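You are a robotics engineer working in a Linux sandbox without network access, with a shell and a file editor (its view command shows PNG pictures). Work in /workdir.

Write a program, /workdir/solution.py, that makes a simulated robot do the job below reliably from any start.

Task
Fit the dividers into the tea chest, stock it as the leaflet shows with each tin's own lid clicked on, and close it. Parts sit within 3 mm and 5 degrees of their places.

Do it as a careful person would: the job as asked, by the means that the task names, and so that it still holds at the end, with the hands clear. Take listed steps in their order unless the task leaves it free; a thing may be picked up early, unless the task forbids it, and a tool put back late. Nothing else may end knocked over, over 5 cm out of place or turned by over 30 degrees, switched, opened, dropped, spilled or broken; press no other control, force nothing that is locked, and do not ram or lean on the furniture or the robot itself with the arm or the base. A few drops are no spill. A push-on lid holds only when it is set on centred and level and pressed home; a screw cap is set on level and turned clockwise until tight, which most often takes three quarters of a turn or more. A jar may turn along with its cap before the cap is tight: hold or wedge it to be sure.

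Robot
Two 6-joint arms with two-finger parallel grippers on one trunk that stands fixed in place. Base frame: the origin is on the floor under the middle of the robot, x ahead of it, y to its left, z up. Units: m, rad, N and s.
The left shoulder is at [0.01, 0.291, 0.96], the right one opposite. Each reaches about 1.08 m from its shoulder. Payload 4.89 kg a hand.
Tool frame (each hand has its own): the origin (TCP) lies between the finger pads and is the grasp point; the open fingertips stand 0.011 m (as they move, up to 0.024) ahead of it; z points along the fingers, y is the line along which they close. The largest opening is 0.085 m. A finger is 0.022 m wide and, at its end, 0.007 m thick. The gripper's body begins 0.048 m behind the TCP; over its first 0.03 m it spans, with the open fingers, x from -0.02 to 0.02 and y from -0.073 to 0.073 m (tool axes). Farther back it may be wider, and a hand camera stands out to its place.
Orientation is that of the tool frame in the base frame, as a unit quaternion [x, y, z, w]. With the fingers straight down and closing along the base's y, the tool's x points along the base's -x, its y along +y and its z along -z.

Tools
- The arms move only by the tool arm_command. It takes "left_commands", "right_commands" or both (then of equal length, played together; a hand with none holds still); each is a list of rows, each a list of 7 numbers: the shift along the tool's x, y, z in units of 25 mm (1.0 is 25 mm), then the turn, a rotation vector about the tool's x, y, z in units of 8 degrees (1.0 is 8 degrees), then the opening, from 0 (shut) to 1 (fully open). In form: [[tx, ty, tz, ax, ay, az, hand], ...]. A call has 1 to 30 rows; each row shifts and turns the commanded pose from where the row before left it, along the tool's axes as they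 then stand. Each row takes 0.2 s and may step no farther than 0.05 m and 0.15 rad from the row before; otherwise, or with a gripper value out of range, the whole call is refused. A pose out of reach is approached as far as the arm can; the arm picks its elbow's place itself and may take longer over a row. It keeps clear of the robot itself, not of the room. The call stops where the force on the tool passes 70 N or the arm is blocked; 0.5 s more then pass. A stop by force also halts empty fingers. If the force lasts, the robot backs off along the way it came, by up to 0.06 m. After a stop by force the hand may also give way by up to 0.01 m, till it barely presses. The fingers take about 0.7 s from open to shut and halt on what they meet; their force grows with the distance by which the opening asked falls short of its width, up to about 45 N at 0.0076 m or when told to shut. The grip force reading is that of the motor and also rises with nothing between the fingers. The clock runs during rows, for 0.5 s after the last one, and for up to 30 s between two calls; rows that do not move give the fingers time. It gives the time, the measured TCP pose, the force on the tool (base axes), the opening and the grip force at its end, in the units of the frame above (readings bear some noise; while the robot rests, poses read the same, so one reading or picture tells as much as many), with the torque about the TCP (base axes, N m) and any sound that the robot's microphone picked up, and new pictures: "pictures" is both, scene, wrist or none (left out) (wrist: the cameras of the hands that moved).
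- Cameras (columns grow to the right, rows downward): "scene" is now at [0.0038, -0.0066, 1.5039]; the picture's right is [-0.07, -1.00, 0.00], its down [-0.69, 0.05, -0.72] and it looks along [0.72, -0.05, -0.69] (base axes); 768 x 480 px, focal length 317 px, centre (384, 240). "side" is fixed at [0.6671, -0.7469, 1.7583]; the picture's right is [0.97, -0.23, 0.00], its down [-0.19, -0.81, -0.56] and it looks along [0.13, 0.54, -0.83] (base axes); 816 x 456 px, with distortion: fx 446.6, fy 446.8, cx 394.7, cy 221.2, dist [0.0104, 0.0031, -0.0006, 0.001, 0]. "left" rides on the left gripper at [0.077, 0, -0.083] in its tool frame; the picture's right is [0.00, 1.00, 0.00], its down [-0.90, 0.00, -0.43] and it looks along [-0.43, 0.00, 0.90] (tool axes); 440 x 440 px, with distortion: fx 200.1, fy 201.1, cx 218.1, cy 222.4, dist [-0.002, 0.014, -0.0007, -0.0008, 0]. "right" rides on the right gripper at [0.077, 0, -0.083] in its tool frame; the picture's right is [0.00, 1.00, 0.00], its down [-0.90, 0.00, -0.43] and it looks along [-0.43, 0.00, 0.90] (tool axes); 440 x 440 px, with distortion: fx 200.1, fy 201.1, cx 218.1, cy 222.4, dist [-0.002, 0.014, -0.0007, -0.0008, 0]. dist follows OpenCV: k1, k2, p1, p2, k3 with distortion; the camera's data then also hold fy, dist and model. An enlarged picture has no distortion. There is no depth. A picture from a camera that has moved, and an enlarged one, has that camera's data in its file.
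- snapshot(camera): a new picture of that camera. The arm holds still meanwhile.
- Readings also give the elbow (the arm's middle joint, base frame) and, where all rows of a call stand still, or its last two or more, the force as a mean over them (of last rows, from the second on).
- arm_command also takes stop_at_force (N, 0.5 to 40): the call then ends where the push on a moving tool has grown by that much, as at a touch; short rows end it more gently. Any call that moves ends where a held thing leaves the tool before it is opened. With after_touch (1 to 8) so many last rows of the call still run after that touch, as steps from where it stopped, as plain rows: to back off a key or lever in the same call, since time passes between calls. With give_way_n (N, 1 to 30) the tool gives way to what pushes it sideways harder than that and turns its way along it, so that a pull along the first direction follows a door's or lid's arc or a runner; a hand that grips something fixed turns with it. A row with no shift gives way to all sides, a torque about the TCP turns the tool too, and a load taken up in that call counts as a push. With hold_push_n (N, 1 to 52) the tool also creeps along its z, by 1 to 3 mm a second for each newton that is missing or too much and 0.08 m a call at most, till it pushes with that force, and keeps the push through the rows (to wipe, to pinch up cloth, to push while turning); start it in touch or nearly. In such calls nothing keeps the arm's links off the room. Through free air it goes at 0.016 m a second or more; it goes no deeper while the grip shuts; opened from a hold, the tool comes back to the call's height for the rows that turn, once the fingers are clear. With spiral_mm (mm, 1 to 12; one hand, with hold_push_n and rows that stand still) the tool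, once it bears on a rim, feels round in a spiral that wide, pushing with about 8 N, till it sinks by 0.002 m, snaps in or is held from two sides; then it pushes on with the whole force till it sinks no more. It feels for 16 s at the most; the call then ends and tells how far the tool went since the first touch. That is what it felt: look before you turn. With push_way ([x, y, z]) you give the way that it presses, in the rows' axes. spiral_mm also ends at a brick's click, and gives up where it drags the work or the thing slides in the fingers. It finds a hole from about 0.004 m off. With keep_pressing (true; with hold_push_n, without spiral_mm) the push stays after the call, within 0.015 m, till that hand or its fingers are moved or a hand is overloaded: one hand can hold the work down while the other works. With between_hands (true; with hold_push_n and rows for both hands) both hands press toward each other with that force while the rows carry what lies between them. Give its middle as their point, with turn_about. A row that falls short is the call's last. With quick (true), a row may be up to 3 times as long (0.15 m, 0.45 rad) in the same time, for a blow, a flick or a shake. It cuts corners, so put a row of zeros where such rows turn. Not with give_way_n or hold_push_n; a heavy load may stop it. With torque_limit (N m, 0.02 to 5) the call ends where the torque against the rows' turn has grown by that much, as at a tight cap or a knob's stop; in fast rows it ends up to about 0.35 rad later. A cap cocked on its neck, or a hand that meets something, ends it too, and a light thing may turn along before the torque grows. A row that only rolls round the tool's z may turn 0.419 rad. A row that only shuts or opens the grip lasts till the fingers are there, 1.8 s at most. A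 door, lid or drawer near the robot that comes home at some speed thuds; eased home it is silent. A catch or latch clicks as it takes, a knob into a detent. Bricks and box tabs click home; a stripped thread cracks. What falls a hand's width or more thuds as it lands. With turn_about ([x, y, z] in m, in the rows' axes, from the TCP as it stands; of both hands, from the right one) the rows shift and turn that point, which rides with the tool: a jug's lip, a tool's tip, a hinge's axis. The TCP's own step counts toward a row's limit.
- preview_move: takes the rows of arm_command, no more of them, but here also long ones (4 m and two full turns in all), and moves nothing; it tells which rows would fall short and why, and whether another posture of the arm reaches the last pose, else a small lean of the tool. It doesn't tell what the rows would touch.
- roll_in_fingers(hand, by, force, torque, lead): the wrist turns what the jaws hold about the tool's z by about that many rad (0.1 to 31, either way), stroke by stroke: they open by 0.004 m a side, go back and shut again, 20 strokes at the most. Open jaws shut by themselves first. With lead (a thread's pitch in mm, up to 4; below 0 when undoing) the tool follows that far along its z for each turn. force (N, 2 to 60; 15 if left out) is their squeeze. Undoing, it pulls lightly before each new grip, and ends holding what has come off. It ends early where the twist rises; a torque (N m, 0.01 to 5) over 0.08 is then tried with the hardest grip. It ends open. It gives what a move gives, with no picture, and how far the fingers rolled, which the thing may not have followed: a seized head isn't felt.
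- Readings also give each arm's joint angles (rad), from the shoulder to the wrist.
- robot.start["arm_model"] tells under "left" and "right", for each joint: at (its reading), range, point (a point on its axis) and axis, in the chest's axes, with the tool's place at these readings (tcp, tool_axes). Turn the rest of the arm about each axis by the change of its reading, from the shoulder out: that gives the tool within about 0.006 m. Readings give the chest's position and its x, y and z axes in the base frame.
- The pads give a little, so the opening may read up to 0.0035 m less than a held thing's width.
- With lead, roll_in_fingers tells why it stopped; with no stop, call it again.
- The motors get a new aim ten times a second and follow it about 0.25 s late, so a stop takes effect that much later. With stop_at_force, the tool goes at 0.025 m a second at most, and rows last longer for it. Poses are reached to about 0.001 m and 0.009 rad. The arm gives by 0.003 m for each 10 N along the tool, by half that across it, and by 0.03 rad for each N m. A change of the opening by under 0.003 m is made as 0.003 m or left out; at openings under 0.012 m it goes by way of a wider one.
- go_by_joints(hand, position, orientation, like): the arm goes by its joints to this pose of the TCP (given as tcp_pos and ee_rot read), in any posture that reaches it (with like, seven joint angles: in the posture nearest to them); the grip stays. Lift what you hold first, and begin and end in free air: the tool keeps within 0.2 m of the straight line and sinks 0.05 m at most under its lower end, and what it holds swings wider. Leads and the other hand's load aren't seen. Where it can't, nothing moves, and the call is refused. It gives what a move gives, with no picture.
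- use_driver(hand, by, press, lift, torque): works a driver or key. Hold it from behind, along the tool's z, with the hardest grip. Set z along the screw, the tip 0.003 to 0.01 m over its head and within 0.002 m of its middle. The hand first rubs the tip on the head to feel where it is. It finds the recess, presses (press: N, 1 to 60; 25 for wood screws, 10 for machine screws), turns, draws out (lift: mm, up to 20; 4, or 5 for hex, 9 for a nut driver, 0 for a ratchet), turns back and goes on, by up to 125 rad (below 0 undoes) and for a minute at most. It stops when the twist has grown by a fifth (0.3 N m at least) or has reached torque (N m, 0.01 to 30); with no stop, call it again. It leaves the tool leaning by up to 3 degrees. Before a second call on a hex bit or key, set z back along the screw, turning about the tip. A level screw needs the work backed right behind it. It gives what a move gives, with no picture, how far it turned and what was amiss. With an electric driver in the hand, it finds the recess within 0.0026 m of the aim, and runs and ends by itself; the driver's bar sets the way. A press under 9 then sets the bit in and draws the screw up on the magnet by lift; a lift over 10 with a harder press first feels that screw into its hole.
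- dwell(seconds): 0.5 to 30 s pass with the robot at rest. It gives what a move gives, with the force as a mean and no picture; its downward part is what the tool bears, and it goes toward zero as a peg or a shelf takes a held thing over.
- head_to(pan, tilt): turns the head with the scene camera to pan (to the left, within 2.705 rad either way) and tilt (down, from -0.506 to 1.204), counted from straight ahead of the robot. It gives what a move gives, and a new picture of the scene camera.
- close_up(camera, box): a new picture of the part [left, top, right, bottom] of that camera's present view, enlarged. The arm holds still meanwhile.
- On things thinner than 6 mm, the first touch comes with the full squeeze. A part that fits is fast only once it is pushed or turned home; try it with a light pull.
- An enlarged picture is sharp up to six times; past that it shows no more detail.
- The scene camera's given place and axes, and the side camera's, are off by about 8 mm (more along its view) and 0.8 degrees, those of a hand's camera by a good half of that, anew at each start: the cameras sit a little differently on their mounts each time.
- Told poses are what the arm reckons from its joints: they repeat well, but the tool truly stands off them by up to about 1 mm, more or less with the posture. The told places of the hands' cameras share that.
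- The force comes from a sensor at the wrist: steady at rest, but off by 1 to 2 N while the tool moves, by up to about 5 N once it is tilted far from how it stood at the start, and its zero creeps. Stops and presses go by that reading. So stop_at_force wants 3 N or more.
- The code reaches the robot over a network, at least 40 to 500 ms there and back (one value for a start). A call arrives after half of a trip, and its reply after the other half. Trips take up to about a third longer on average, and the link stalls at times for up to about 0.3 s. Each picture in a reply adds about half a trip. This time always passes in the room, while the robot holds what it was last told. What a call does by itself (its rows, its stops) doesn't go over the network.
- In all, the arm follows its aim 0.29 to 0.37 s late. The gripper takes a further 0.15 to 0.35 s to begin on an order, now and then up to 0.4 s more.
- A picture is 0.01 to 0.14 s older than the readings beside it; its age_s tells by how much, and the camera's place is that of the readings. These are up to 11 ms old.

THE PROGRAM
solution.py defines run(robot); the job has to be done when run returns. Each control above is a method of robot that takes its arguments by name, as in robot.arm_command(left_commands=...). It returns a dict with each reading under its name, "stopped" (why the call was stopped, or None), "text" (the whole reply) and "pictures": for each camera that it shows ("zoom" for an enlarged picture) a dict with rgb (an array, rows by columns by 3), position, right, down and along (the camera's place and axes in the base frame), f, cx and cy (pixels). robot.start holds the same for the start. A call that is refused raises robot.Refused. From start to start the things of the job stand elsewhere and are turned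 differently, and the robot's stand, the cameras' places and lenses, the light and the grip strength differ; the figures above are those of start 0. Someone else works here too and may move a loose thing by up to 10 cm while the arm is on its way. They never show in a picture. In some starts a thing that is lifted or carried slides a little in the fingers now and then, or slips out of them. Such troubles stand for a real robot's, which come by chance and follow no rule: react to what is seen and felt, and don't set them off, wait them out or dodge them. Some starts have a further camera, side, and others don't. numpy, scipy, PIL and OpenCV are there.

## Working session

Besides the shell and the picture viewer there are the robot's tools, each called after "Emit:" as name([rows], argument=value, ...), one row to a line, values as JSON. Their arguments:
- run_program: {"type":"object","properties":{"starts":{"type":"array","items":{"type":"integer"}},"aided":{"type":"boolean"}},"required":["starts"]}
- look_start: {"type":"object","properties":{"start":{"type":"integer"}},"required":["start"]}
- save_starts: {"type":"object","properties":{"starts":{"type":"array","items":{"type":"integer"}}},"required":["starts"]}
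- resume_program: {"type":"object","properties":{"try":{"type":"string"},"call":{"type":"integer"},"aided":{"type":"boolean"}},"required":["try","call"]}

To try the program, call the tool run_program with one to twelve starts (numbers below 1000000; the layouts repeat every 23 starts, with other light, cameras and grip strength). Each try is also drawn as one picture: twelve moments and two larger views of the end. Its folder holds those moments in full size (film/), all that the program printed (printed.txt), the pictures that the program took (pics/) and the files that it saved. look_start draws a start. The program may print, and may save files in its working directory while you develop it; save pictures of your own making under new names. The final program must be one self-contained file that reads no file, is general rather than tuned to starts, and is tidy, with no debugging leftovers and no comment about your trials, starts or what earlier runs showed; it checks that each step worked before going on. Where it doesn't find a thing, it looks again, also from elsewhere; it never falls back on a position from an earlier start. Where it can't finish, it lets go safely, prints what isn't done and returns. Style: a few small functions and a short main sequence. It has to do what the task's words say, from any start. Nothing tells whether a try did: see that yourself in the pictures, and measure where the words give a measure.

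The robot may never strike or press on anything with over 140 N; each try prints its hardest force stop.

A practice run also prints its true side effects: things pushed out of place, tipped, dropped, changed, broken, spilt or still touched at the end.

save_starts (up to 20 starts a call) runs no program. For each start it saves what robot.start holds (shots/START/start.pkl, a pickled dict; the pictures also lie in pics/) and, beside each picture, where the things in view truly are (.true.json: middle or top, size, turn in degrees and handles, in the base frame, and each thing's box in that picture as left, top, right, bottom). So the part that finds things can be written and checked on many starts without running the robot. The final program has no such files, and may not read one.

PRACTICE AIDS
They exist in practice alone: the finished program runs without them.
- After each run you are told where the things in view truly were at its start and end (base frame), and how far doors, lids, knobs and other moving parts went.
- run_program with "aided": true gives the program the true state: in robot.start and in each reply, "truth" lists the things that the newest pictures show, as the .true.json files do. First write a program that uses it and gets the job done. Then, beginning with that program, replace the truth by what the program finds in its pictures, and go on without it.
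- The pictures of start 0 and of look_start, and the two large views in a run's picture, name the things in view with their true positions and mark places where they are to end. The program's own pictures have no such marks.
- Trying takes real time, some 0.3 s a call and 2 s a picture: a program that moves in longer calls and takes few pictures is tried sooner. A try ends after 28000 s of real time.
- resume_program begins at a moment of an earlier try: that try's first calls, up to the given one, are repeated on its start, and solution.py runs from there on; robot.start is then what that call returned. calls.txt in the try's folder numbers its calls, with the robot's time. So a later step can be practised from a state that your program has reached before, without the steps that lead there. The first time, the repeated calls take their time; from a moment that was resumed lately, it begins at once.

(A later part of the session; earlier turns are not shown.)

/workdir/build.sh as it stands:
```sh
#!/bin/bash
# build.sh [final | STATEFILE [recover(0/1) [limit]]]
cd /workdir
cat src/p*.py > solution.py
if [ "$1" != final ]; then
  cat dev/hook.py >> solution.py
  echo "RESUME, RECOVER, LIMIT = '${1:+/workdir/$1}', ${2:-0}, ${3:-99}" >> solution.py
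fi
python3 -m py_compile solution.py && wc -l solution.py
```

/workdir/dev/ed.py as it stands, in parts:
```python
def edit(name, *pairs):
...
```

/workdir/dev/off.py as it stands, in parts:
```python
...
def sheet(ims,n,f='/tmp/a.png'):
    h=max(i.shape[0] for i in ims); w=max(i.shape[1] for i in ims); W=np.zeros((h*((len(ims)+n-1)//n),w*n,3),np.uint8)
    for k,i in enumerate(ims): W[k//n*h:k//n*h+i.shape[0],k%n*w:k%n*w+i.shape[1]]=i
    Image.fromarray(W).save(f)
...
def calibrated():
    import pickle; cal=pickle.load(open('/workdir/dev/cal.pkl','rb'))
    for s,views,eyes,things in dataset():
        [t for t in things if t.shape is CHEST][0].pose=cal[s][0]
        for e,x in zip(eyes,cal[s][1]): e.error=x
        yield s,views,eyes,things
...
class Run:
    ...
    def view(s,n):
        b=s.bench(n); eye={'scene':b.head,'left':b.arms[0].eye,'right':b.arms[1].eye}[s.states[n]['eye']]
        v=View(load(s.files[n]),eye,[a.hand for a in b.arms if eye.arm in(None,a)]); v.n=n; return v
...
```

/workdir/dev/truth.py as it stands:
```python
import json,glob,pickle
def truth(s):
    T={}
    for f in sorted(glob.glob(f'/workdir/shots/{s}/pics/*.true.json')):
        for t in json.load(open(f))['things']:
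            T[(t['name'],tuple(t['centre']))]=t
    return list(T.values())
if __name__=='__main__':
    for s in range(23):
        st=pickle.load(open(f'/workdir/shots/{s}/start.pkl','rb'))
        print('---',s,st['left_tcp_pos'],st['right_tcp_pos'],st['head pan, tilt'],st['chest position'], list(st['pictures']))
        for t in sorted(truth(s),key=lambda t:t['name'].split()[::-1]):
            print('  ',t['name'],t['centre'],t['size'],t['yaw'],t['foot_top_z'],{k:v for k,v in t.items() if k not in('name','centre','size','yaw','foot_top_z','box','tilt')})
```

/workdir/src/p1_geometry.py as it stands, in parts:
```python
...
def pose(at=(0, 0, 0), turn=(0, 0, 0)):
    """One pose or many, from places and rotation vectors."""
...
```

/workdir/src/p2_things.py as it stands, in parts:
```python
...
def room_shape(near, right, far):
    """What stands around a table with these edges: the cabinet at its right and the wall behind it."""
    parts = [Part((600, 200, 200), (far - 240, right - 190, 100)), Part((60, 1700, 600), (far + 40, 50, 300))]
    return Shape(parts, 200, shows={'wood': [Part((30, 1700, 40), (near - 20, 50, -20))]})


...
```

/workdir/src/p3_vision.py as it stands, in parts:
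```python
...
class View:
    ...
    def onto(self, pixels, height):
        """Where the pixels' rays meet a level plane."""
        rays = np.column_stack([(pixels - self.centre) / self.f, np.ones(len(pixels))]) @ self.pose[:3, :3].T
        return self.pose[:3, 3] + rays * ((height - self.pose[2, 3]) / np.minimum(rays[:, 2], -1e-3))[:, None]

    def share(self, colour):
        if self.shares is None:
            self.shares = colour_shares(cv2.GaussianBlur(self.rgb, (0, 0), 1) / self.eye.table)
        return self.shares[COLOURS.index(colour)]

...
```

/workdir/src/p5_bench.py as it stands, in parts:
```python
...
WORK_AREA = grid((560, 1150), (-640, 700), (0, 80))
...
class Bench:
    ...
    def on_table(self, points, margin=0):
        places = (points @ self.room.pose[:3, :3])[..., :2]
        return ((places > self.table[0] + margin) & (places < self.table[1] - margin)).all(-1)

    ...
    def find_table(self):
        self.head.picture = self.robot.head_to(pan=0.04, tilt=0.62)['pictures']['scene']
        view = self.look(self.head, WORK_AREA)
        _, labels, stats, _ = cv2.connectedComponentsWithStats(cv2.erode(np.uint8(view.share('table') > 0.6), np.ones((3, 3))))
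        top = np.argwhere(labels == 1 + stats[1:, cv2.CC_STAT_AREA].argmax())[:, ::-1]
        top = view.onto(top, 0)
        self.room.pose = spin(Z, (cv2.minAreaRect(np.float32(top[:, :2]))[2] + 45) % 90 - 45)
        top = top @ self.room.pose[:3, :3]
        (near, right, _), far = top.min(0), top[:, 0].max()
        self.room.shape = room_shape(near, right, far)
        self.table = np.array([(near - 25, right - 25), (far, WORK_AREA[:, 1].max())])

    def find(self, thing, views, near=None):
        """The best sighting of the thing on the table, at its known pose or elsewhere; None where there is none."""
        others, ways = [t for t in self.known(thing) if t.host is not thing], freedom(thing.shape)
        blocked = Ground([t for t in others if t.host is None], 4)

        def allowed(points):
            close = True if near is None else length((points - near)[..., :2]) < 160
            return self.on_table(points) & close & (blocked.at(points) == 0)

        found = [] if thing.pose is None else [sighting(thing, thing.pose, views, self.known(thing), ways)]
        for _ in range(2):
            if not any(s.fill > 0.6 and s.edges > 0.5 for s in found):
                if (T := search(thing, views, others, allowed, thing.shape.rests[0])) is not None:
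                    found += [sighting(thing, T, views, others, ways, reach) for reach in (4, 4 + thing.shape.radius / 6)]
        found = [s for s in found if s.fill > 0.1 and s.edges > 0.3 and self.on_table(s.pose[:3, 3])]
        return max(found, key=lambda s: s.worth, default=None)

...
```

```bash
cd /workdir && cat src/p6*.py src/p7*.py dev/hook.py
```

```text
# ---------------------------------------------------------------- planning

@lru_cache
def grasps(shape, jaws):
    """The tool poses, in the thing's frame, that hold it by these faces; and a cost that is low for a sure hold."""
    tip = fingertip(jaws.width) * Z
    tips = grid(jaws.places, [0], spread(jaws.zs[0] - 3, jaws.zs[1] + 3, np.clip(np.ptp(jaws.zs) / 14, 0.7, 2.5)))
    tools = (pose(tips)[:, None] @ spin(Y, range(0, 360, 10)) @ pose(-tip)).reshape(-1, 4, 4)
    on_pad = carried(inv(tools), grid(spread(*jaws.xs, 3), [0], spread(*jaws.zs, 1))) - tip
    touching = (abs(on_pad[..., 0]) < 8.5) & (on_pad[..., 2] < 0)
    low, high = (np.where(touching[..., None], on_pad, none) for none in (99, -99))
    low, high = low.min(1), high.max(1)
    hold = np.minimum(length((high - low)[:, ::2]), -low[:, 2])
    good = (hold > min(6, 0.5 * np.ptp(jaws.zs))) & (low[:, 2] > -27)
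    tools = (jaws.turns.reshape(-1, 1, 4, 4) @ tools[good]).reshape(-1, 4, 4)
    costs = np.resize(25 / np.minimum(hold[good], 20) + abs(low + high)[good, 0] / 28, len(tools))
    hand = hand_points(jaws.width + 4)
    hand = hand[length(hand) < 80]
    clear = [not any(part.holds(carried(T, hand), 1.5).any() for part in shape.parts) for T in tools]
    return tools[clear], costs[clear]


def release_width(jaws):
    return max(jaws.width + 2.5, 14)


def reach_cost(arm, T):
    """The cost of bringing the tool to these poses and of rising from there."""
    tilt, above = slope(-T[..., :3, 2]), raised(T, np.maximum(140 - T[..., 2, 3], 30))
    return np.where(tilt < 62, (tilt / 25) ** 2, np.inf) + arm.posture(T)[0] + arm.posture(above)[0]


def lacks(arm, T, cost, ground, widths):
    """How far the poses that are within reach have to rise to be clear, at each of the openings."""
    lack, able = np.full(cost.shape, np.inf), np.isfinite(cost)
    if able.any():
        points = np.concatenate([hand_edges(width) for width in widths])
        lack[able] = np.concatenate([arm.lack(ground, some, points) for some in np.array_split(T[able], 1 + able.sum() // 500)])
    return lack + 1.2


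@dataclass
class Plan:
    """How an arm takes a thing, and the poses that it may bring it to."""
    cost: float
    arm: Arm = None
    jaws: Jaws = None
    tool: np.ndarray = None
    opening: float = 0
    goals: np.ndarray = None
    final: bool = False


class Planner:
    """Plans the handling of one thing among the others as they lie."""

    def __init__(self, bench, thing):
        self.bench, self.thing, self.shape = bench, thing, thing.shape
        self.tight, self.wide = (Ground(bench.known(thing), margin) for margin in (0.7, 4))

    def takings(self, arm, jaws):
        """For each grasp: the cost, the tool's pose and the opening of the best way to take the thing by it."""
        tools, own = grasps(self.shape, jaws)
        T = self.thing.pose @ self.shape.twins @ tools[:, None]
        cost = own[:, None] + reach_cost(arm, T) + gap(arm.pose, T)[1] / 300
        openings = np.zeros(cost.shape)
        for play, ground, extra in ((16, self.wide, 0), (10, self.tight, 1.5), (4, self.tight, 2)):
            open_still = np.where(openings == 0, cost, np.inf)
            cost[openings == 0] += extra
            openings[lacks(arm, T, open_still, ground, (jaws.width, jaws.width + play)) <= 0] = jaws.width + play
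        cost[openings == 0] = np.inf
        best = np.arange(len(T)), cost.argmin(1)
        return cost[best], T[best], openings[best]

    def placings(self, arm, jaws, tools, goals, final):
        """For each grasp: the cost of the best way to bring the thing to a goal, that goal, and the drop to it."""
        T = goals @ tools[:, None]
        cost = reach_cost(arm, T) + gap(arm.pose, T)[1] / 600
        drop = np.maximum(lacks(arm, T, cost, self.tight if final else self.wide, [release_width(jaws) - 1.5]), 0)
        cost += np.where(drop <= (self.shape.drop if final else 1), 8 * (drop / self.shape.drop) ** 2 + drop / 20, np.inf)
        best = np.arange(len(T)), cost.argmin(1)
        return cost[best], goals[best[1]], drop[best]

    def lowest(self, plan):
        """For the thing as it is held: the tool's pose in which to let it go, and how far it then drops.

        Where its seat cannot be reached so, the plan is changed to a stop on the table.
        """
        arm, grasp = plan.arm, inv(plan.arm.grip)
        for goals in [self.seats() if plan.final else plan.goals] + [self.stops({arm}, rest)[1] for rest in self.shape.rests]:
            cost, goal, drop = self.placings(arm, plan.jaws, grasp[None], goals, plan.final)
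            if np.isfinite(cost[0]):
                plan.goals = goals
                return raised(goal[0] @ grasp, drop[0]), drop[0]
            plan.final = False
        raise Trouble(f'no way to set the {self.thing.name} down')

    def seats(self):
        return self.bench.chest.pose @ self.thing.seat @ self.shape.twins

    def stops(self, arms, rest):
        """Poses on a free spot of the table that all these arms reach."""
        spots = grid(np.arange(600, 1000, 10), np.arange(-450, 500, 10), [0])
        room = cv2.distanceTransform(np.uint8(self.wide.heights == 0), cv2.DIST_L2, 3) * self.wide.cell
        room = room[tuple(self.wide.cells(spots))] - self.shape.radius
        cost = np.maximum(40 - room, 0) / 12 + length(spots - self.thing.at) / 300
        cost += sum(np.maximum(length((spots - arm.base)[:, :2]) - 800, 0) / 30 for arm in arms)
        cost[(room < 8) | ~self.bench.on_table(spots, self.shape.radius + 60)] = np.inf
        yaws = range(0, 360, 15) if rest[2, 2] < 0.9 else np.arange(0, 360 / len(self.shape.twins), 15)
        twins = self.shape.twins if rest[2, 2] > 0.9 else self.shape.twins[::max(1, len(self.shape.twins) // 4)]
        return cost.min(), (pose(spots[cost.argmin()]) @ spin(Z, yaws)[:, None] @ rest @ twins).reshape(-1, 4, 4)

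    def finisher(self):
        """The arm that reaches the thing's seat best."""
        return min(self.bench.arms, key=lambda arm: length((self.seats()[0, :3, 3] - arm.base)[:2]))

    def best(self):
        """The cheapest plan: straight to the seat, or else to a stop from where it is easier to get there."""
        takings = [(arm, jaws, *self.takings(arm, jaws)) for arm in self.bench.arms for jaws in self.shape.jaws]
        best, jaws = Plan(np.inf), self.shape.jaws[0]
        tools, own = grasps(self.shape, jaws)
        last = (own + (slope(-tools[:, :3, 2]) / 25) ** 2 + self.placings(self.finisher(), jaws, tools, self.seats(), True)[0]).min()
        for rest, extra in [(None, 0)] + list(zip(self.shape.rests[:2], (last + 2, last + 20))):
            for arm, jaws, costs, tools, openings in takings:
                able = costs + extra < best.cost
                if able.any():
                    onward, goals = (0, self.seats()) if rest is None else self.stops({arm, self.finisher()}, rest)
                    total = costs[able] + extra + onward
                    total += self.placings(arm, jaws, grasps(self.shape, jaws)[0][able], goals, rest is None)[0]
                    if total.min() < best.cost:
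                        i = np.flatnonzero(able)[total.argmin()]
                        best = Plan(total.min(), arm, jaws, tools[i], openings[i], goals, rest is None)
        if best.arm is None:
            raise Trouble(f'no way to take the {self.thing.name}')
        return best


# ---------------------------------------------------------------- handling

def is_near(A, B):
    distance, angle = gap(A, B)
    return distance < 12 and angle < 10


def take(bench, thing):
    """Goes over the thing, looks at it from there and grips it; gives the plan for it."""
    looked = None
    for _ in range(6):
        plan = Planner(bench, thing).best()
        arm = plan.arm
        bench.park(but=arm)
        if abs(arm.width - plan.opening) > 1:
            arm.set_width(plan.opening)
        above = arm.above(plan.tool, bench.known())
        if looked is arm and is_near(arm.pose, above):
            break
        arm.travel(above, bench.known())
        bench.check(arm.eye, thing)
        looked = arm
    else:
        raise Trouble(f'the {thing.name} does not stay put')
    arm.go(above)
    if arm.feel(plan.tool, 7) > 2.5:
        raise Trouble(f'the fingers met something on their way to the {thing.name}')
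    arm.set_width(plan.jaws.width - plan.jaws.squeeze)
    if not -3.8 < arm.opening - plan.jaws.width < 2:
        raise Trouble(f'the fingers did not close on the {thing.name}')
    grip = inv(arm.pose) @ thing.pose
    arm.load, arm.grip, thing.host = thing, square_in_jaws(grip, inv(thing.pose) @ plan.tool), None
    return plan


def square_in_jaws(grip, grasp):
    """The thing's pose in the tool frame once the jaws have centred it."""
    squared = inv(grasp)
    squared[[0, 2], 3] = grip[[0, 2], 3]
    return squared


def check_grip(bench, arm, view):
    """Notes how the held thing sits in the fingers, in which it may have slid."""
    thing = arm.load
    views = [view if thing.shape.radius > 100 else bench.look_at(arm.eye, thing), bench.look_at(bench.head, thing, 25)]
    ways = freedom(thing.shape, (1, 0, 1), (0, 1, 0), arm.pose)
    seen = sighting(thing, thing.pose, views, bench.known(thing), ways, 7)
    if seen.sure and shift(thing.shape, thing.pose, seen.pose) > 1.5:
        thing.pose, arm.grip = seen.pose, inv(arm.pose) @ seen.pose


def hover(bench, thing, plan):
    """Carries the held thing over its goal and looks at both from there; gives the tool's pose below and the drop."""
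    arm, looked = plan.arm, False
    for _ in range(6):
        tool, drop = Planner(bench, thing).lowest(plan)
        above = arm.above(tool, bench.known())
        if looked and is_near(arm.pose, above):
            arm.go(above)
            return tool, drop
        arm.travel(above, bench.known())
        if plan.final:
            check_grip(bench, arm, bench.check(arm.eye, bench.chest))
        looked = True
    raise Trouble('the chest does not stay put')


def set_down(bench, thing, plan):
    """Lowers the held thing onto its goal and lets go; gives how far short of it the thing touched."""
    arm = plan.arm
    for attempt in range(4):
        tool, drop = hover(bench, thing, plan)
        beyond = 0 if drop > 0.5 else 2.5
        short = arm.feel(raised(tool, -beyond), 12 if thing.colour == 'tan' else 6) - beyond
        if short + drop < max(thing.shape.drop, 9):
            break
        arm.go(arm.above(arm.pose, bench.known()))
        if attempt == 2:
            plan.final, plan.goals = False, Planner(bench, thing).stops({arm}, thing.shape.rests[0])[1]
    else:
        raise Trouble(f'the {thing.name} met something on its way down')
    arm.load, thing.pose = None, raised(thing.pose, -short - drop)
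    arm.set_width(release_width(plan.jaws))
    arm.go(arm.above(arm.pose, bench.known()))
    return short


def press(bench, arm, point, force):
    """Presses down on the point with shut fingers; gives the height at which they came to rest."""
    T, cost = arm.aims(point)
    tips = shell((-11, 11), (-7, 7), (fingertip(0),) * 2, 2)
    tips = carried(T, tips) - point
    weights = np.exp(tips[..., 2:].min(1, keepdims=True) - tips[..., 2:])
    lowest = (tips * weights).sum(1) / weights.sum(1)
    lowest[:, 2] = tips[..., 2].min(1)
    T = pose(-lowest) @ T
    cost += reach_cost(arm, T) + gap(arm.pose, T)[1] / 200
    cost[lacks(arm, raised(T, 2), cost, Ground(bench.known(), 1.5), [0]) > 0] = np.inf
    if not np.isfinite(cost.min()):
        raise Trouble('no way to press')
    tool = T[cost.argmin()]
    arm.set_width(0)
    above = arm.above(tool, bench.known())
    arm.travel(above, bench.known())
    arm.feel(raised(tool, -3), 4)
    for push in (force / 2, force):
        arm.send(arm.still(8), hold_push_n=push, push_way=(-tool[2, :3]).tolist())
    height = point[2] + (arm.pose - tool)[2, 3]
    arm.go(above)
    return height


def offset(bench, arm, thing):
    """Looks at a thing that should be in its seat; gives how far it is from there, in mm and degrees."""
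    view = bench.check(arm.eye, bench.chest)
    seat = bench.chest.pose @ thing.seat
    thing.pose = nearest_twin(thing, seat)
    seen = sighting(thing, thing.pose, [view if thing.shape.radius > 50 else bench.look_at(arm.eye, thing)], bench.known(thing), freedom(thing.shape), 4)
    if not seen.sure:
        raise Trouble(f'the {thing.name} is not in its place')
    thing.pose, thing.host = seen.pose, bench.chest
    return gap(thing.pose, nearest_twin(thing, seat))


def recover(bench, thing):
    """Frees the hands and finds the thing again."""
    for arm in bench.arms:
        if arm.load:
            arm.feel(raised(arm.pose, -arm.load.corners[:, 2].min()), 5)
            arm.load = None
        if arm.pose[2, 3] < 200:
            arm.set_width(max(arm.opening + 4, 14))
            arm.go(raised(arm.pose, 60))
    place, thing.pose, thing.host = thing.at, None, None
    bench.survey(but=thing)
    bench.seek(thing, place)


def fit(bench, thing):
    """Brings a thing to its seat, as often as it takes."""
    for _ in range(8):
        try:
            if thing.pose is None:
                bench.seek(thing)
            plan = take(bench, thing)
            set_down(bench, thing, plan)
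            if plan.final:
                offset(bench, plan.arm, thing)
                if thing.shape is LID:
                    press(bench, plan.arm, thing.at + 5.5 * Z, 32)
                return
        except Trouble as trouble:
            recover(bench, thing)
    raise Trouble(f'the {thing.name} could not be fitted')


# ---------------------------------------------------------------- the job

def lay_out(bench):
    """Gives each thing its seat as the leaflet shows it; gives the things in the order of their fitting."""
    tins, cartons = bench.read_leaflet()
    seats = [(bench.dividers[0], pose(-7 * Z))]
    seats += [(divider, pose((x, 0, -7), 90 * DEG * Z)) for divider, x in zip(bench.dividers[1:], (-58, 0, 58))]
    seats += [(bench.tins[tins[i]], pose((0.992 * CELLS[i], 28.3, -1))) for i in (0, 3, 1, 2)]
    seats += [(bench.lids[tins[i]], pose((0.992 * CELLS[i], 28.3, 25.5))) for i in (0, 3, 1, 2)]
    seats += [(bench.cartons[cartons[i]], pose((CELLS[i], -29, 1))) for i in (1, 2, 0, 3)]
    seats += [(bench.cover, pose(50 * Z))]
    for thing, seat in seats:
        thing.seat = seat
    return [thing for thing, _ in seats]


def prepare(robot):
    bench = Bench(robot)
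    bench.park()
    bench.find_table()
    bench.survey()
    bench.find_front(bench.calibrate())
    bench.survey()
    return bench


def run(robot):
    bench = prepare(robot)
    for thing in lay_out(bench):
        fit(bench, thing)
    bench.park()


# ================================================================ dev hook
import time as _time, pickle as _pickle, traceback as _tb, os as _os
np.set_printoptions(precision=1, suppress=True, linewidth=200)
_log = open('log.txt', 'w'); _S = dict(calls=0, pics=0, t=0, truth={}, bench=None, depth=0)
def log(*a): print('%4d %6.1f' % (_S['calls'], _S['t']), '  ' * _S['depth'], *a, file=_log, flush=True)
def _p(T):
    if T is None: return 'None'
    return '[%.1f %.1f %.1f yaw %.1f tilt %.1f]' % (*T[:3, 3], np.arctan2(T[1, 0], T[0, 0]) / DEG, slope(T[:3, 2]))
def _true(thing):
    c = [t for t in _S['truth'].get('all', []) if thing.name.rstrip(' 123') == t['name']]
    if not c or thing.pose is None: return ''
    t = min(c, key=lambda t: length(1000 * np.array(t['centre']) - TABLE_TOP - thing.at))
    return 'TRUE %s yaw %s tilt %s' % (1000 * np.array(t['centre']) - TABLE_TOP, t.get('yaw'), t.get('tilt'))
class _Robot:
    def __init__(s, r): s._r = r; s.start = r.start; s.Refused = r.Refused
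    def __getattr__(s, name):
        f = getattr(s._r, name)
        def g(**k):
            r = f(**k); _S['calls'] += 1; _S['t'] = r.get('t', _S['t']); _S['pics'] += len(r.get('pictures') or {})
            if r.get('truth'): _S['truth']['all'] = r['truth']
            if r.get('stopped'): log('STOP', r['stopped'][:95], r.get('left_wrist_force'), r.get('right_wrist_force'))
            for line in r['text'].splitlines():
                if line.startswith('heard'): log(line)
            return r
        return g
def _wrap(owner, name, before=None, after=None):
    f = owner[name] if isinstance(owner, dict) else getattr(owner, name)
    def g(*a, **k):
        if before: log(name, before(*a, **k))
        _S['depth'] += bool(before)
        try: r = f(*a, **k)
        except Trouble as e: log(name, 'TROUBLE', e); raise
        finally: _S['depth'] -= bool(before)
        if after: log(name, '->', after(r, *a, **k))
        return r
    owner.__setitem__(name, g) if isinstance(owner, dict) else setattr(owner, name, g)
def _state(bench):
    return dict(things=[{k: (bench.things.index(v) if isinstance(v, Thing) else v) for k, v in vars(t).items() if k != 'shape'} for t in bench.things], table=bench.table, room=bench.room.pose,
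                 eyes=[(e.error, e.table, e.mount) for e in [bench.head] + [a.eye for a in bench.arms]], widths=[a.width for a in bench.arms],
                 order=_S.get('order'), arms=[({k: v for k, v in a.reading.items() if k.startswith(a.side)}, a.load and bench.things.index(a.load), a.grip) for a in bench.arms])
def _save(bench, thing):
    _pickle.dump({**_state(bench), 'thing': bench.things.index(thing)}, open('state_%04d.pkl' % _S['calls'], 'wb'))
    return thing.name + ' cpu %.0f pics %d' % (_time.process_time(), _S['pics'])
_views = open('views.pkl', 'wb'); _look = Bench.look
def _looked(b, eye, points):
    v = _look(b, eye, points); v.n = _S['n'] = _S.get('n', -1) + 1
    _pickle.dump({**_state(b), 'eye': eye.name, 'truth': _S['truth'].get('all'), 'call': _S['calls']}, _views); _views.flush()
    return v
Bench.look = _looked
_G = globals()
def _order(r, b): _S['order'] = [b.things.index(t) for t in r]; return ' '.join(t.name.split()[0] for t in r)
_wrap(_G, 'lay_out', None, _order)
_wrap(_G, 'fit', _save)
_wrap(_G, 'recover', lambda b, t: _save(b, t))
_wrap(_G, 'solve_mounts', None, lambda r, T, s: '%s worst %.1f n %d' % (_p(r[0]), r[1], len(s)))
_wrap(_G, 'mark_votes', None, lambda r, *a: r.round(2).tolist())
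_wrap(_G, 'take', lambda b, t: t.name + _p(t.pose), lambda r, b, t: 'opening %.1f force %.1f grip %s' % (r.arm.opening, r.arm.reading[r.arm.side + '_grip_force'], _p(r.arm.grip)))
_wrap(_G, 'set_down', lambda b, t, p: t.name, lambda r, b, t, p: _p(t.pose))
_wrap(_G, 'press', None, lambda r, b, a, p, f: 'height %.1f for %.1f snaps %d' % (r, p[2], a.snaps))
_wrap(_G, 'offset', None, lambda r, b, a, t: '%.1f mm %.1f deg; in chest %s %s' % (*r, _p(inv(b.chest.pose) @ t.pose), _true(t)))
_wrap(Planner, 'best', None, lambda r, s: '%s cost %.1f tilt %.0f open %.0f final %s' % (r.arm.side, r.cost, slope(-r.tool[:3, 2]), r.opening, r.final))
_wrap(Planner, 'lowest', None, lambda r, s, p: 'tool %s drop %.1f final %s' % (_p(r[0] @ DOWN), r[1], p.final))
_wrap(Arm, 'feel', None, lambda r, a, g, f: 'short %.1f err %s %.2f' % (r, (a.pose - g)[:3, 3], gap(a.pose, g)[1]))
_wrap(Bench, 'survey', lambda b, **k: '', lambda r, b, **k: [t.name for t in b.things if t.pose is None])
_wrap(Bench, 'seek', lambda b, t, *a: t.name + str(a), lambda r, b, t, *a: _p(t.pose) + _true(t))
_sighting = sighting
def sighting(thing, T, views, *a, **k):
    r = _sighting(thing, T, views, *a, **k)
    if any(v.eye.arm for v in views): log('  see', [v.n for v in views], thing.name, _p(r.pose), 'moved %.1f %.1f' % gap(T, r.pose), 'fill %.2f edges %.2f' % (r.fill, r.edges), _true(Thing(thing.name, None, pose=r.pose)))
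    return r
_check_grip = check_grip
def check_grip(b, arm, *a):
    old = arm.grip; r = _check_grip(b, arm, *a); R = arm.grip[:3, :3] @ old[:3, :3].T
    log('grip change', (arm.grip - old)[:3, 3], 'turn %.1f' % (np.arctan2(R[0, 2], R[0, 0]) / DEG)); return r
_run = run
def run(robot):
    robot = _Robot(robot)
    try:
        if RESUME:
            st = _pickle.load(open(RESUME, 'rb')); _S['calls'] = int(RESUME[-8:-4]); _S['order'] = st['order']
            first = _pickle.load(open('/workdir/shots/0/start.pkl', 'rb'))
            now = robot.dwell(seconds=0.5); _S['calls'] += 0
            pics = {n: robot.snapshot(camera=n)['pictures'][n] for n in ('scene', 'left', 'right')}
            robot.start = {**first, **now, 'pictures': pics}
            bench = Bench(robot); bench.table = st['table']; bench.room = Thing('room', room_shape(*(bench.table[0] + 25), bench.table[1, 0]), pose=st['room'])
            for t, d in zip(bench.things, st['things']):
                vars(t).update(d); t.host = None if d['host'] is None else bench.things[d['host']]
            for e, v in zip([bench.head] + [a.eye for a in bench.arms], st['eyes']): e.error, e.table, e.mount = v
            for a, w in zip(bench.arms, st['widths']): a.width = w
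            resumed(bench, [bench.things[i] for i in st['order']], bench.things[st['thing']])
        else:
            _run(robot)
    except Exception:
        log(_tb.format_exc()); print(_tb.format_exc().splitlines()[-1])
    log('END cpu %.0f pics %d' % (_time.process_time(), _S['pics']))
def resumed(bench, order, thing):
    if RECOVER: recover(bench, thing)
    for t in order[order.index(thing):][:LIMIT]: fit(bench, t)
    bench.park()
```

```bash
cd /workdir && cat dev/off.py dev/t_survey.py dev/ed.py; ls runs | tail -30; ls shots | wc -l
```

```text
import sys,glob,json,time; sys.path.insert(0,'/workdir/dev')
from geo import load
from truth import truth
from PIL import Image
exec(''.join(open(f'/workdir/src/{n}.py').read() for n in('p1_geometry','p2_things','p3_vision','p4_arm','p5_bench','p6_plan')))
np.set_printoptions(precision=2,suppress=True,linewidth=170)
class FakeEye:
    def __init__(s,trust=1): s.error=np.eye(4); s.table=None; s.trust=trust
def draw(view,things,gain=1.4,scale=2,matches=None):
    im=cv2.resize(np.clip(view.rgb*gain,0,255).astype(np.uint8),None,fx=scale,fy=scale,interpolation=cv2.INTER_CUBIC)
    for t in things:
        if t.pose is None: continue
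        eye=(inv(t.pose)@view.pose)[:3,3]
        for p in t.shape.outline:
            pts=p.contours(eye)[0]; pts=pts[~np.any([q.hides(eye,pts,-.3) for q in t.shape.parts],0)]
            for u,v in (view.project(carried(t.pose,pts))+.5)*scale:
                if 0<=u<im.shape[1]-1 and 0<=v<im.shape[0]-1: im[int(v):int(v)+1+(scale>1),int(u):int(u)+1+(scale>1)]=(0,255,255) if t.colour not in('teal','white') else (255,0,255)
    return im
def sheet(ims,n,f='/tmp/a.png'):
    h=max(i.shape[0] for i in ims); w=max(i.shape[1] for i in ims); W=np.zeros((h*((len(ims)+n-1)//n),w*n,3),np.uint8)
    for k,i in enumerate(ims): W[k//n*h:k//n*h+i.shape[0],k%n*w:k%n*w+i.shape[1]]=i
    Image.fromarray(W).save(f)
def true_things(s):
    out=[]
    for t in truth(s%23):
        n=t['name']; c=n.split()[0]
        sh,col=(COVER,'wood') if n=='tea chest lid' else (CHEST,'wood') if n=='tea chest' else (LONG,'tan') if c=='long' else (SHORT,'tan') if c=='short' else (LID,c) if 'lid' in n else (TIN,c) if 'tin' in n else (CARTON,c)
        T=pose(1000*np.array(t['centre'])-TABLE_TOP)@spin(Z,t['yaw'])
        if sh is LID: T[2,3]=5.5
        out.append(Thing(n,sh,col,T))
    return out
def dataset():
    for d in sorted(glob.glob('/workdir/runs/01[23]_*')):
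        s=int(d.split('start')[1]); fs=sorted(glob.glob(d+'/pics/*zoom.png')); eyes=[FakeEye() for i in range(3)]
        views=[View(load(f),eyes[0 if i<5 else 1 if i<9 else 2]) for i,f in enumerate(fs)]
        things=true_things(s); g=grid(np.arange(650,1000,8),np.arange(-400,500,8),[0.])
        for e in eyes:
            px=[]
            for v in views:
                if v.eye is e:
                    uv=v.project(g); ok=v.inside(uv)&~v.hidden(g,things,12); px.append(pick(v.rgb,uv[ok]))
            e.table=np.median(np.concatenate(px),0)
        yield s,views,eyes,things
def calibrated():
    import pickle; cal=pickle.load(open('/workdir/dev/cal.pkl','rb'))
    for s,views,eyes,things in dataset():
        [t for t in things if t.shape is CHEST][0].pose=cal[s][0]
        for e,x in zip(eyes,cal[s][1]): e.error=x
        yield s,views,eyes,things
def feats(sh):
    r,g,b=np.moveaxis(np.log(sh+0.1),-1,0); return np.stack([r-g,b-g,(r+g+b)/3-0.1],-1)
from PIL import ImageDraw
def rectv(v,T,xr,yr,res,step=10,gain=1.6):
    xs=np.arange(*xr,res); ys=np.arange(yr[1],yr[0],-res); g=grid(ys,xs,[0.])[:,[1,0,2]]
    im=Image.fromarray(np.clip(gain*pick(v.rgb,v.project(carried(T,g))),0,255).astype(np.uint8).reshape(len(ys),len(xs),3)); d=ImageDraw.Draw(im)
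    for x in np.arange(np.ceil(xr[0]/step)*step,xr[1],step):
        u=(x-xr[0])/res; d.line([u,0,u,8],fill='cyan'); d.text((u+1,8),'%g'%x,fill='cyan')
        for y in np.arange(np.ceil(yr[0]/step)*step,yr[1],step): d.point((u,(yr[1]-y)/res),fill='cyan')
    for y in np.arange(np.ceil(yr[0]/step)*step,yr[1],step):
        w=(yr[1]-y)/res; d.line([0,w,8,w],fill='cyan'); d.text((9,w-4),'%g'%y,fill='cyan')
    return np.array(im)
import pickle
class _R: pass
class Run:
    """Offline access to the views of a dev run: Run('016_start24').view(n) / .bench(n)"""
    def __init__(s,name):
        s.dir=glob.glob(f'/workdir/runs/{name}*')[0]; s.files=sorted(glob.glob(s.dir+'/pics/*zoom.png'),key=lambda f:int(f.split('/')[-1].split('_')[0])); s.states=[]
        with open(s.dir+'/views.pkl','rb') as f:
            try:
                while True: s.states.append(pickle.load(f))
            except EOFError: pass
        s.files=s.files[len(s.files)-len(s.states):]
    def bench(s,n):
        st=s.states[n]; r=_R(); r.start=pickle.load(open('/workdir/shots/0/start.pkl','rb')); b=Bench(r); b.table=st['table']; b.room=Thing('room',None if b.table is None else room_shape(*(b.table[0]+25),b.table[1,0]),pose=st['room'])
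        for t,d in zip(b.things,st['things']):
            vars(t).update(d); t.host=None if d['host'] is None else b.things[d['host']]
        for e,v in zip([b.head]+[a.eye for a in b.arms],st['eyes']): e.error,e.table,e.mount=v
        for a,w,(rd,ld,g) in zip(b.arms,st['widths'],st['arms']):
            a.width,a.reading,a.grip=w,rd,g; a.aim=a.pose; a.load=None if ld is None else b.things[ld]
        return b
    def view(s,n):
        b=s.bench(n); eye={'scene':b.head,'left':b.arms[0].eye,'right':b.arms[1].eye}[s.states[n]['eye']]
        v=View(load(s.files[n]),eye,[a.hand for a in b.arms if eye.arm in(None,a)]); v.n=n; return v
    def truth(s,n,name): return [(1000*np.array(t['centre'])-TABLE_TOP,t.get('yaw'),t.get('tilt')) for t in s.states[n]['truth'] or [] if t['name']==name.rstrip(' 123')]
def named(b,name): return [t for t in b.things if t.name.startswith(name)][0]
def ps(T): return '[%.1f %.1f %.1f yaw %.1f tilt %.1f]' % (*T[:3, 3], np.arctan2(T[1, 0], T[0, 0]) / DEG, slope(T[:3, 2]))
exec(open('/workdir/dev/off.py').read())
import pickle
class R: pass
ims=[]
want=[int(a) for a in sys.argv[1:]]
for s,views,eyes,truths in calibrated():
    if want and s not in want: continue
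    r=R(); r.start=pickle.load(open('/workdir/shots/0/start.pkl','rb')); r.head_to=lambda **k:{'pictures':{'scene':None}}
    b=Bench(r); b.park=lambda:0; b.look=lambda e,p:views[0]; t0=time.time()
    b.find_table(); b.survey(); out=[]
    for t in b.things:
        tr=[length(x.at-t.at) for x in truths if t.name.startswith(x.name) and t.pose is not None and x.shape is t.shape]
        if t.pose is None: out.append(t.name+' NONE')
        elif tr and min(tr)>4: out.append('%s %.0f'%(t.name,min(tr)))
    b.look=lambda e,p:views[3]
    try: rows=[''.join(c[0] for c in x) for x in b.read_leaflet()]
    except Trouble as e: rows=[e]
    b.chest.pose=[x for x in truths if x.shape is CHEST][0].pose
    print(s,'%.0fs'%(time.time()-t0),out,mark_votes(b.chest,views[4:],b.known(b.chest)),b.table.round().tolist(),ps(b.room.pose)[12:22],*rows)
    if want: ims.append(draw(views[0],b.things,scale=2)[100:700,100:1400])
if ims: sheet(ims[:3],1)
def edit(name, *pairs):
    import glob
    p=glob.glob(f'/workdir/src/{name}*.py')[0] if name!='hook' else '/workdir/dev/hook.py'; s=open(p).read()
    for a,b in pairs:
        if isinstance(a,tuple):
            i=s.index(a[0]); j=s.index(a[1],i) if a[1] else len(s); s=s[:i]+b+s[j:]
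        else:
            assert a in s,a
            s=s.replace(a,b)
    open(p,'w').write(s)
004_start3
005_start2
006_start7
007_start7
008_start10
008_start11
008_start12
008_start13
008_start14
008_start7
008_start8
008_start9
009_start10
010_start10
011_start10
012_start24
013_start25
013_start26
013_start27
013_start28
013_start29
013_start30
013_start31
013_start32
013_start33
013_start34
013_start46
014_start24
014_start26
015_start26
23
```

```bash
cd /workdir && cat > /tmp/e.py <<'EOF'
exec(open('/workdir/dev/ed.py').read())
edit('p5',
(("        _, labels, stats, _ = cv2","    def find(self"),'''        _, labels, stats, _ = cv2.connectedComponentsWithStats(cv2.erode(np.uint8(view.share('table') > 0.6), np.ones((5, 5))))
        areas = stats[:, cv2.CC_STAT_AREA] * (np.arange(len(stats)) > 0)
        top = view.onto(np.argwhere(areas[labels] > 0.06 * areas.max())[:, ::-1], 0)
        (near, right, _), far = top.min(0), top[:, 0].max()
        self.room.shape, self.room.pose = room_shape(near, right, far), np.eye(4)
        self.table = np.array([(near - 25, right - 25), (far - 90, WORK_AREA[:, 1].max())])

'''),
('''        places = (points @ self.room.pose[:3, :3])[..., :2]
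        return ((places > self.table[0] + margin) & (places < self.table[1] - margin)).all(-1)''',
'''        return ((points[..., :2] > self.table[0] + margin) & (points[..., :2] < self.table[1] - margin)).all(-1)'''))
edit('hook',("bench.table[1, 0])","bench.table[1, 0] + 90)"))
EOF
python3 /tmp/e.py; sed -i 's/b.table\[1,0\]),pose/b.table[1,0]+90),pose/' dev/off.py; time python3 dev/t_survey.py
```

```text
24 7s ['yellow tea tin 5', 'green tea tin 4'] [ 0.  -1.6] [[574.0, -452.0], [1166.0, 700.0]]  yaw 0.0 t bryg wotp
25 6s ['red tea tin 4', 'blue tea tin 6'] [ 0.   -0.82] [[575.0, -552.0], [1162.0, 700.0]]  yaw 0.0 t bryg wotp
26 5s ['yellow tea tin 5', 'green tea tin 4', 'blue tea tin 5', 'red tin lid 5'] [ 0.  -1.1] [[577.0, -402.0], [1164.0, 700.0]]  yaw 0.0 t bryg wotp
27 6s ['purple tea bag carton 4'] [1. 0.] [[624.0, -552.0], [1216.0, 700.0]]  yaw 0.0 t bryg wotp
28 5s [] [1.22 0.  ] [[577.0, -402.0], [1162.0, 700.0]]  yaw 0.0 t bryg wotp
29 6s ['orange tea bag carton 4', 'yellow tea tin 4', 'blue tea tin 4', 'red tin lid 4', 'green tin lid 5'] [ 0.   -1.35] [[576.0, -504.0], [1166.0, 700.0]]  yaw 0.0 t bryg wotp
30 5s [] [0. 0.] [[577.0, -453.0], [1167.0, 700.0]]  yaw 0.0 t bryg wotp
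31 5s [] [1. 0.] [[578.0, -501.0], [1163.0, 700.0]]  yaw 0.0 t the leaflet cannot be read
32 5s ['white tea bag carton NONE', 'yellow tea tin 4', 'blue tea tin 6'] [1.24 0.  ] [[626.0, -550.0], [1214.0, 700.0]]  yaw 0.0 t bryg wotp
33 4s ['red tea tin 4'] [1.32 0.  ] [[576.0, -503.0], [1162.0, 700.0]]  yaw 0.0 t bryg wotp
34 6s [] [0.63 0.  ] [[309.0, -551.0], [1161.0, 700.0]]  yaw 0.0 t bryg wotp
46 5s ['blue tea tin 6', 'red tin lid 5'] [0.35 0.  ] [[628.0, -602.0], [1211.0, 700.0]]  yaw 0.0 t the leaflet cannot be read
real	1m9.601s
user	1m13.704s
sys	0m0.581s
```

```bash
cd /workdir && cat > /tmp/t.py <<'EOF'
exec(open('/workdir/dev/off.py').read())
ims=[]
for s,views,eyes,truths in calibrated():
    if s in (34,46):
        v=views[0]; m=cv2.erode(np.uint8(v.share('table') > 0.6), np.ones((5, 5)))
        im=np.clip(v.rgb*1.3,0,255).astype(np.uint8); im[m>0]=im[m>0]//2+np.uint8([0,100,0]); ims+= [im, np.clip(views[3].rgb*1.3,0,255).astype(np.uint8)]
sheet(ims,2)
EOF
python3 /tmp/t.py
```

```text
(no output)
```

View /tmp/a.png

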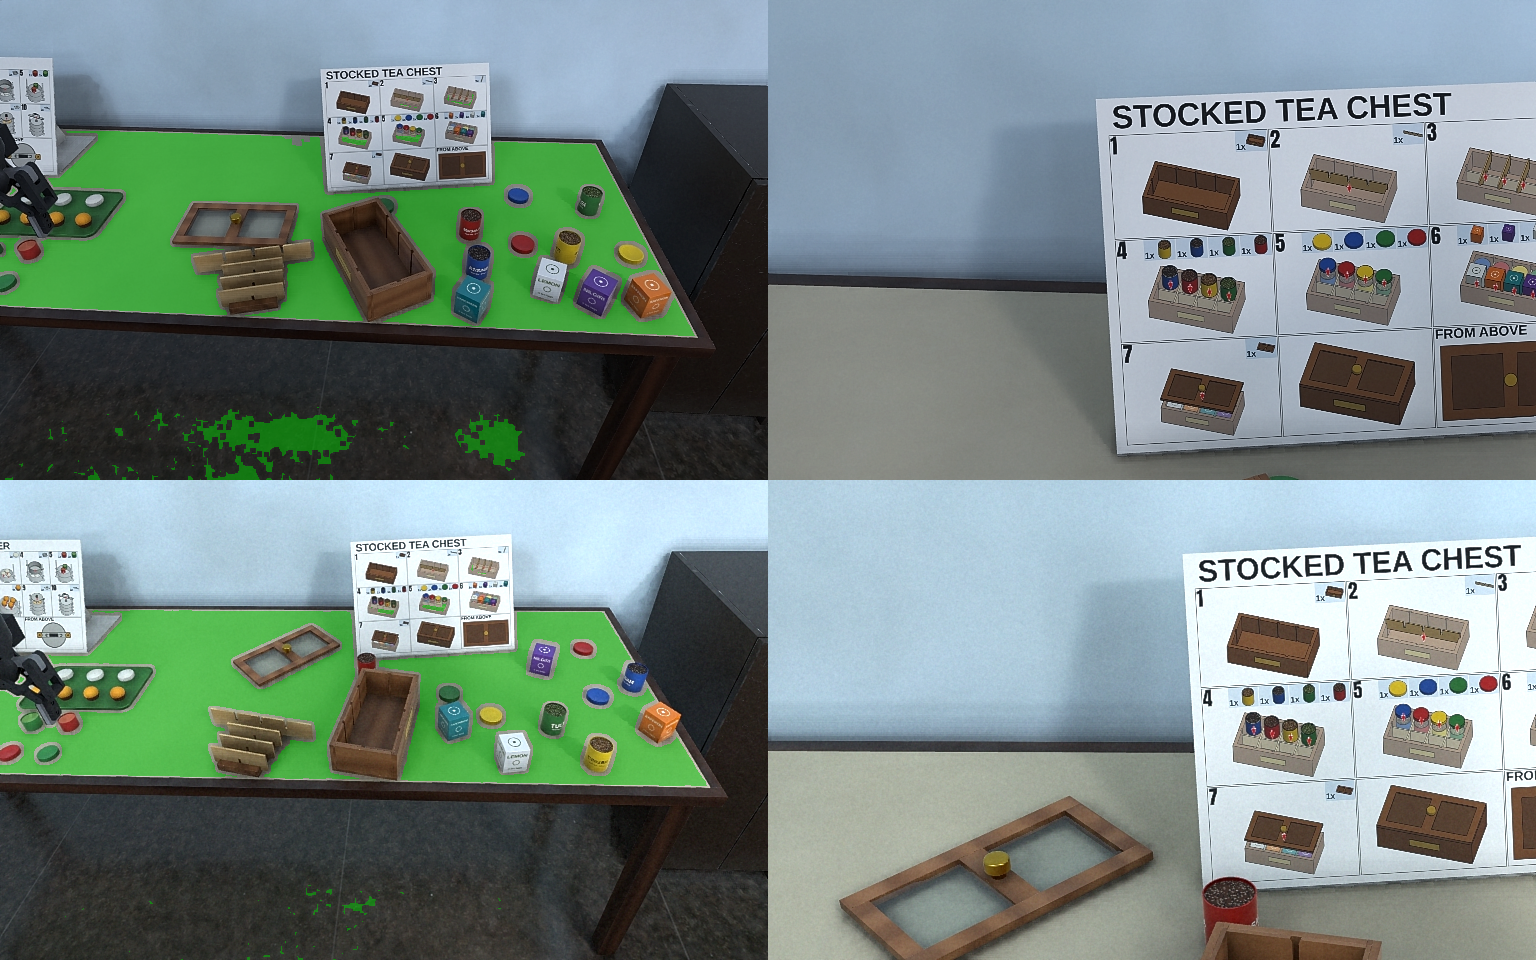

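```bash
cd /workdir && cat > /tmp/e.py <<'EOF'
exec(open('/workdir/dev/ed.py').read())
edit('p5',
("        _, labels, stats, _ = cv2","        _, labels, stats, middles = cv2"),
("areas = stats[:, cv2.CC_STAT_AREA] * (np.arange(len(stats)) > 0)","areas = stats[:, cv2.CC_STAT_AREA] * (np.arange(len(stats)) > 0) * (view.onto(middles, 0)[:, 0] > 650)"))
edit('p5',("stats, middles = cv2","stats, centres = cv2"),("view.onto(middles, 0)","view.onto(centres, 0)"))
EOF
python3 /tmp/e.py; python3 dev/t_survey.py 34 46 30; ./build.sh
```

```text
30 6s [] [0. 0.] [[577.0, -453.0], [1167.0, 700.0]]  yaw 0.0 t bryg wotp
34 6s [] [0.63 0.  ] [[577.0, -551.0], [1161.0, 700.0]]  yaw 0.0 t bryg wotp
46 6s ['blue tea tin 6', 'red tin lid 5'] [0.35 0.  ] [[628.0, -602.0], [1211.0, 700.0]]  yaw 0.0 t the leaflet cannot be read
1523 solution.py
```

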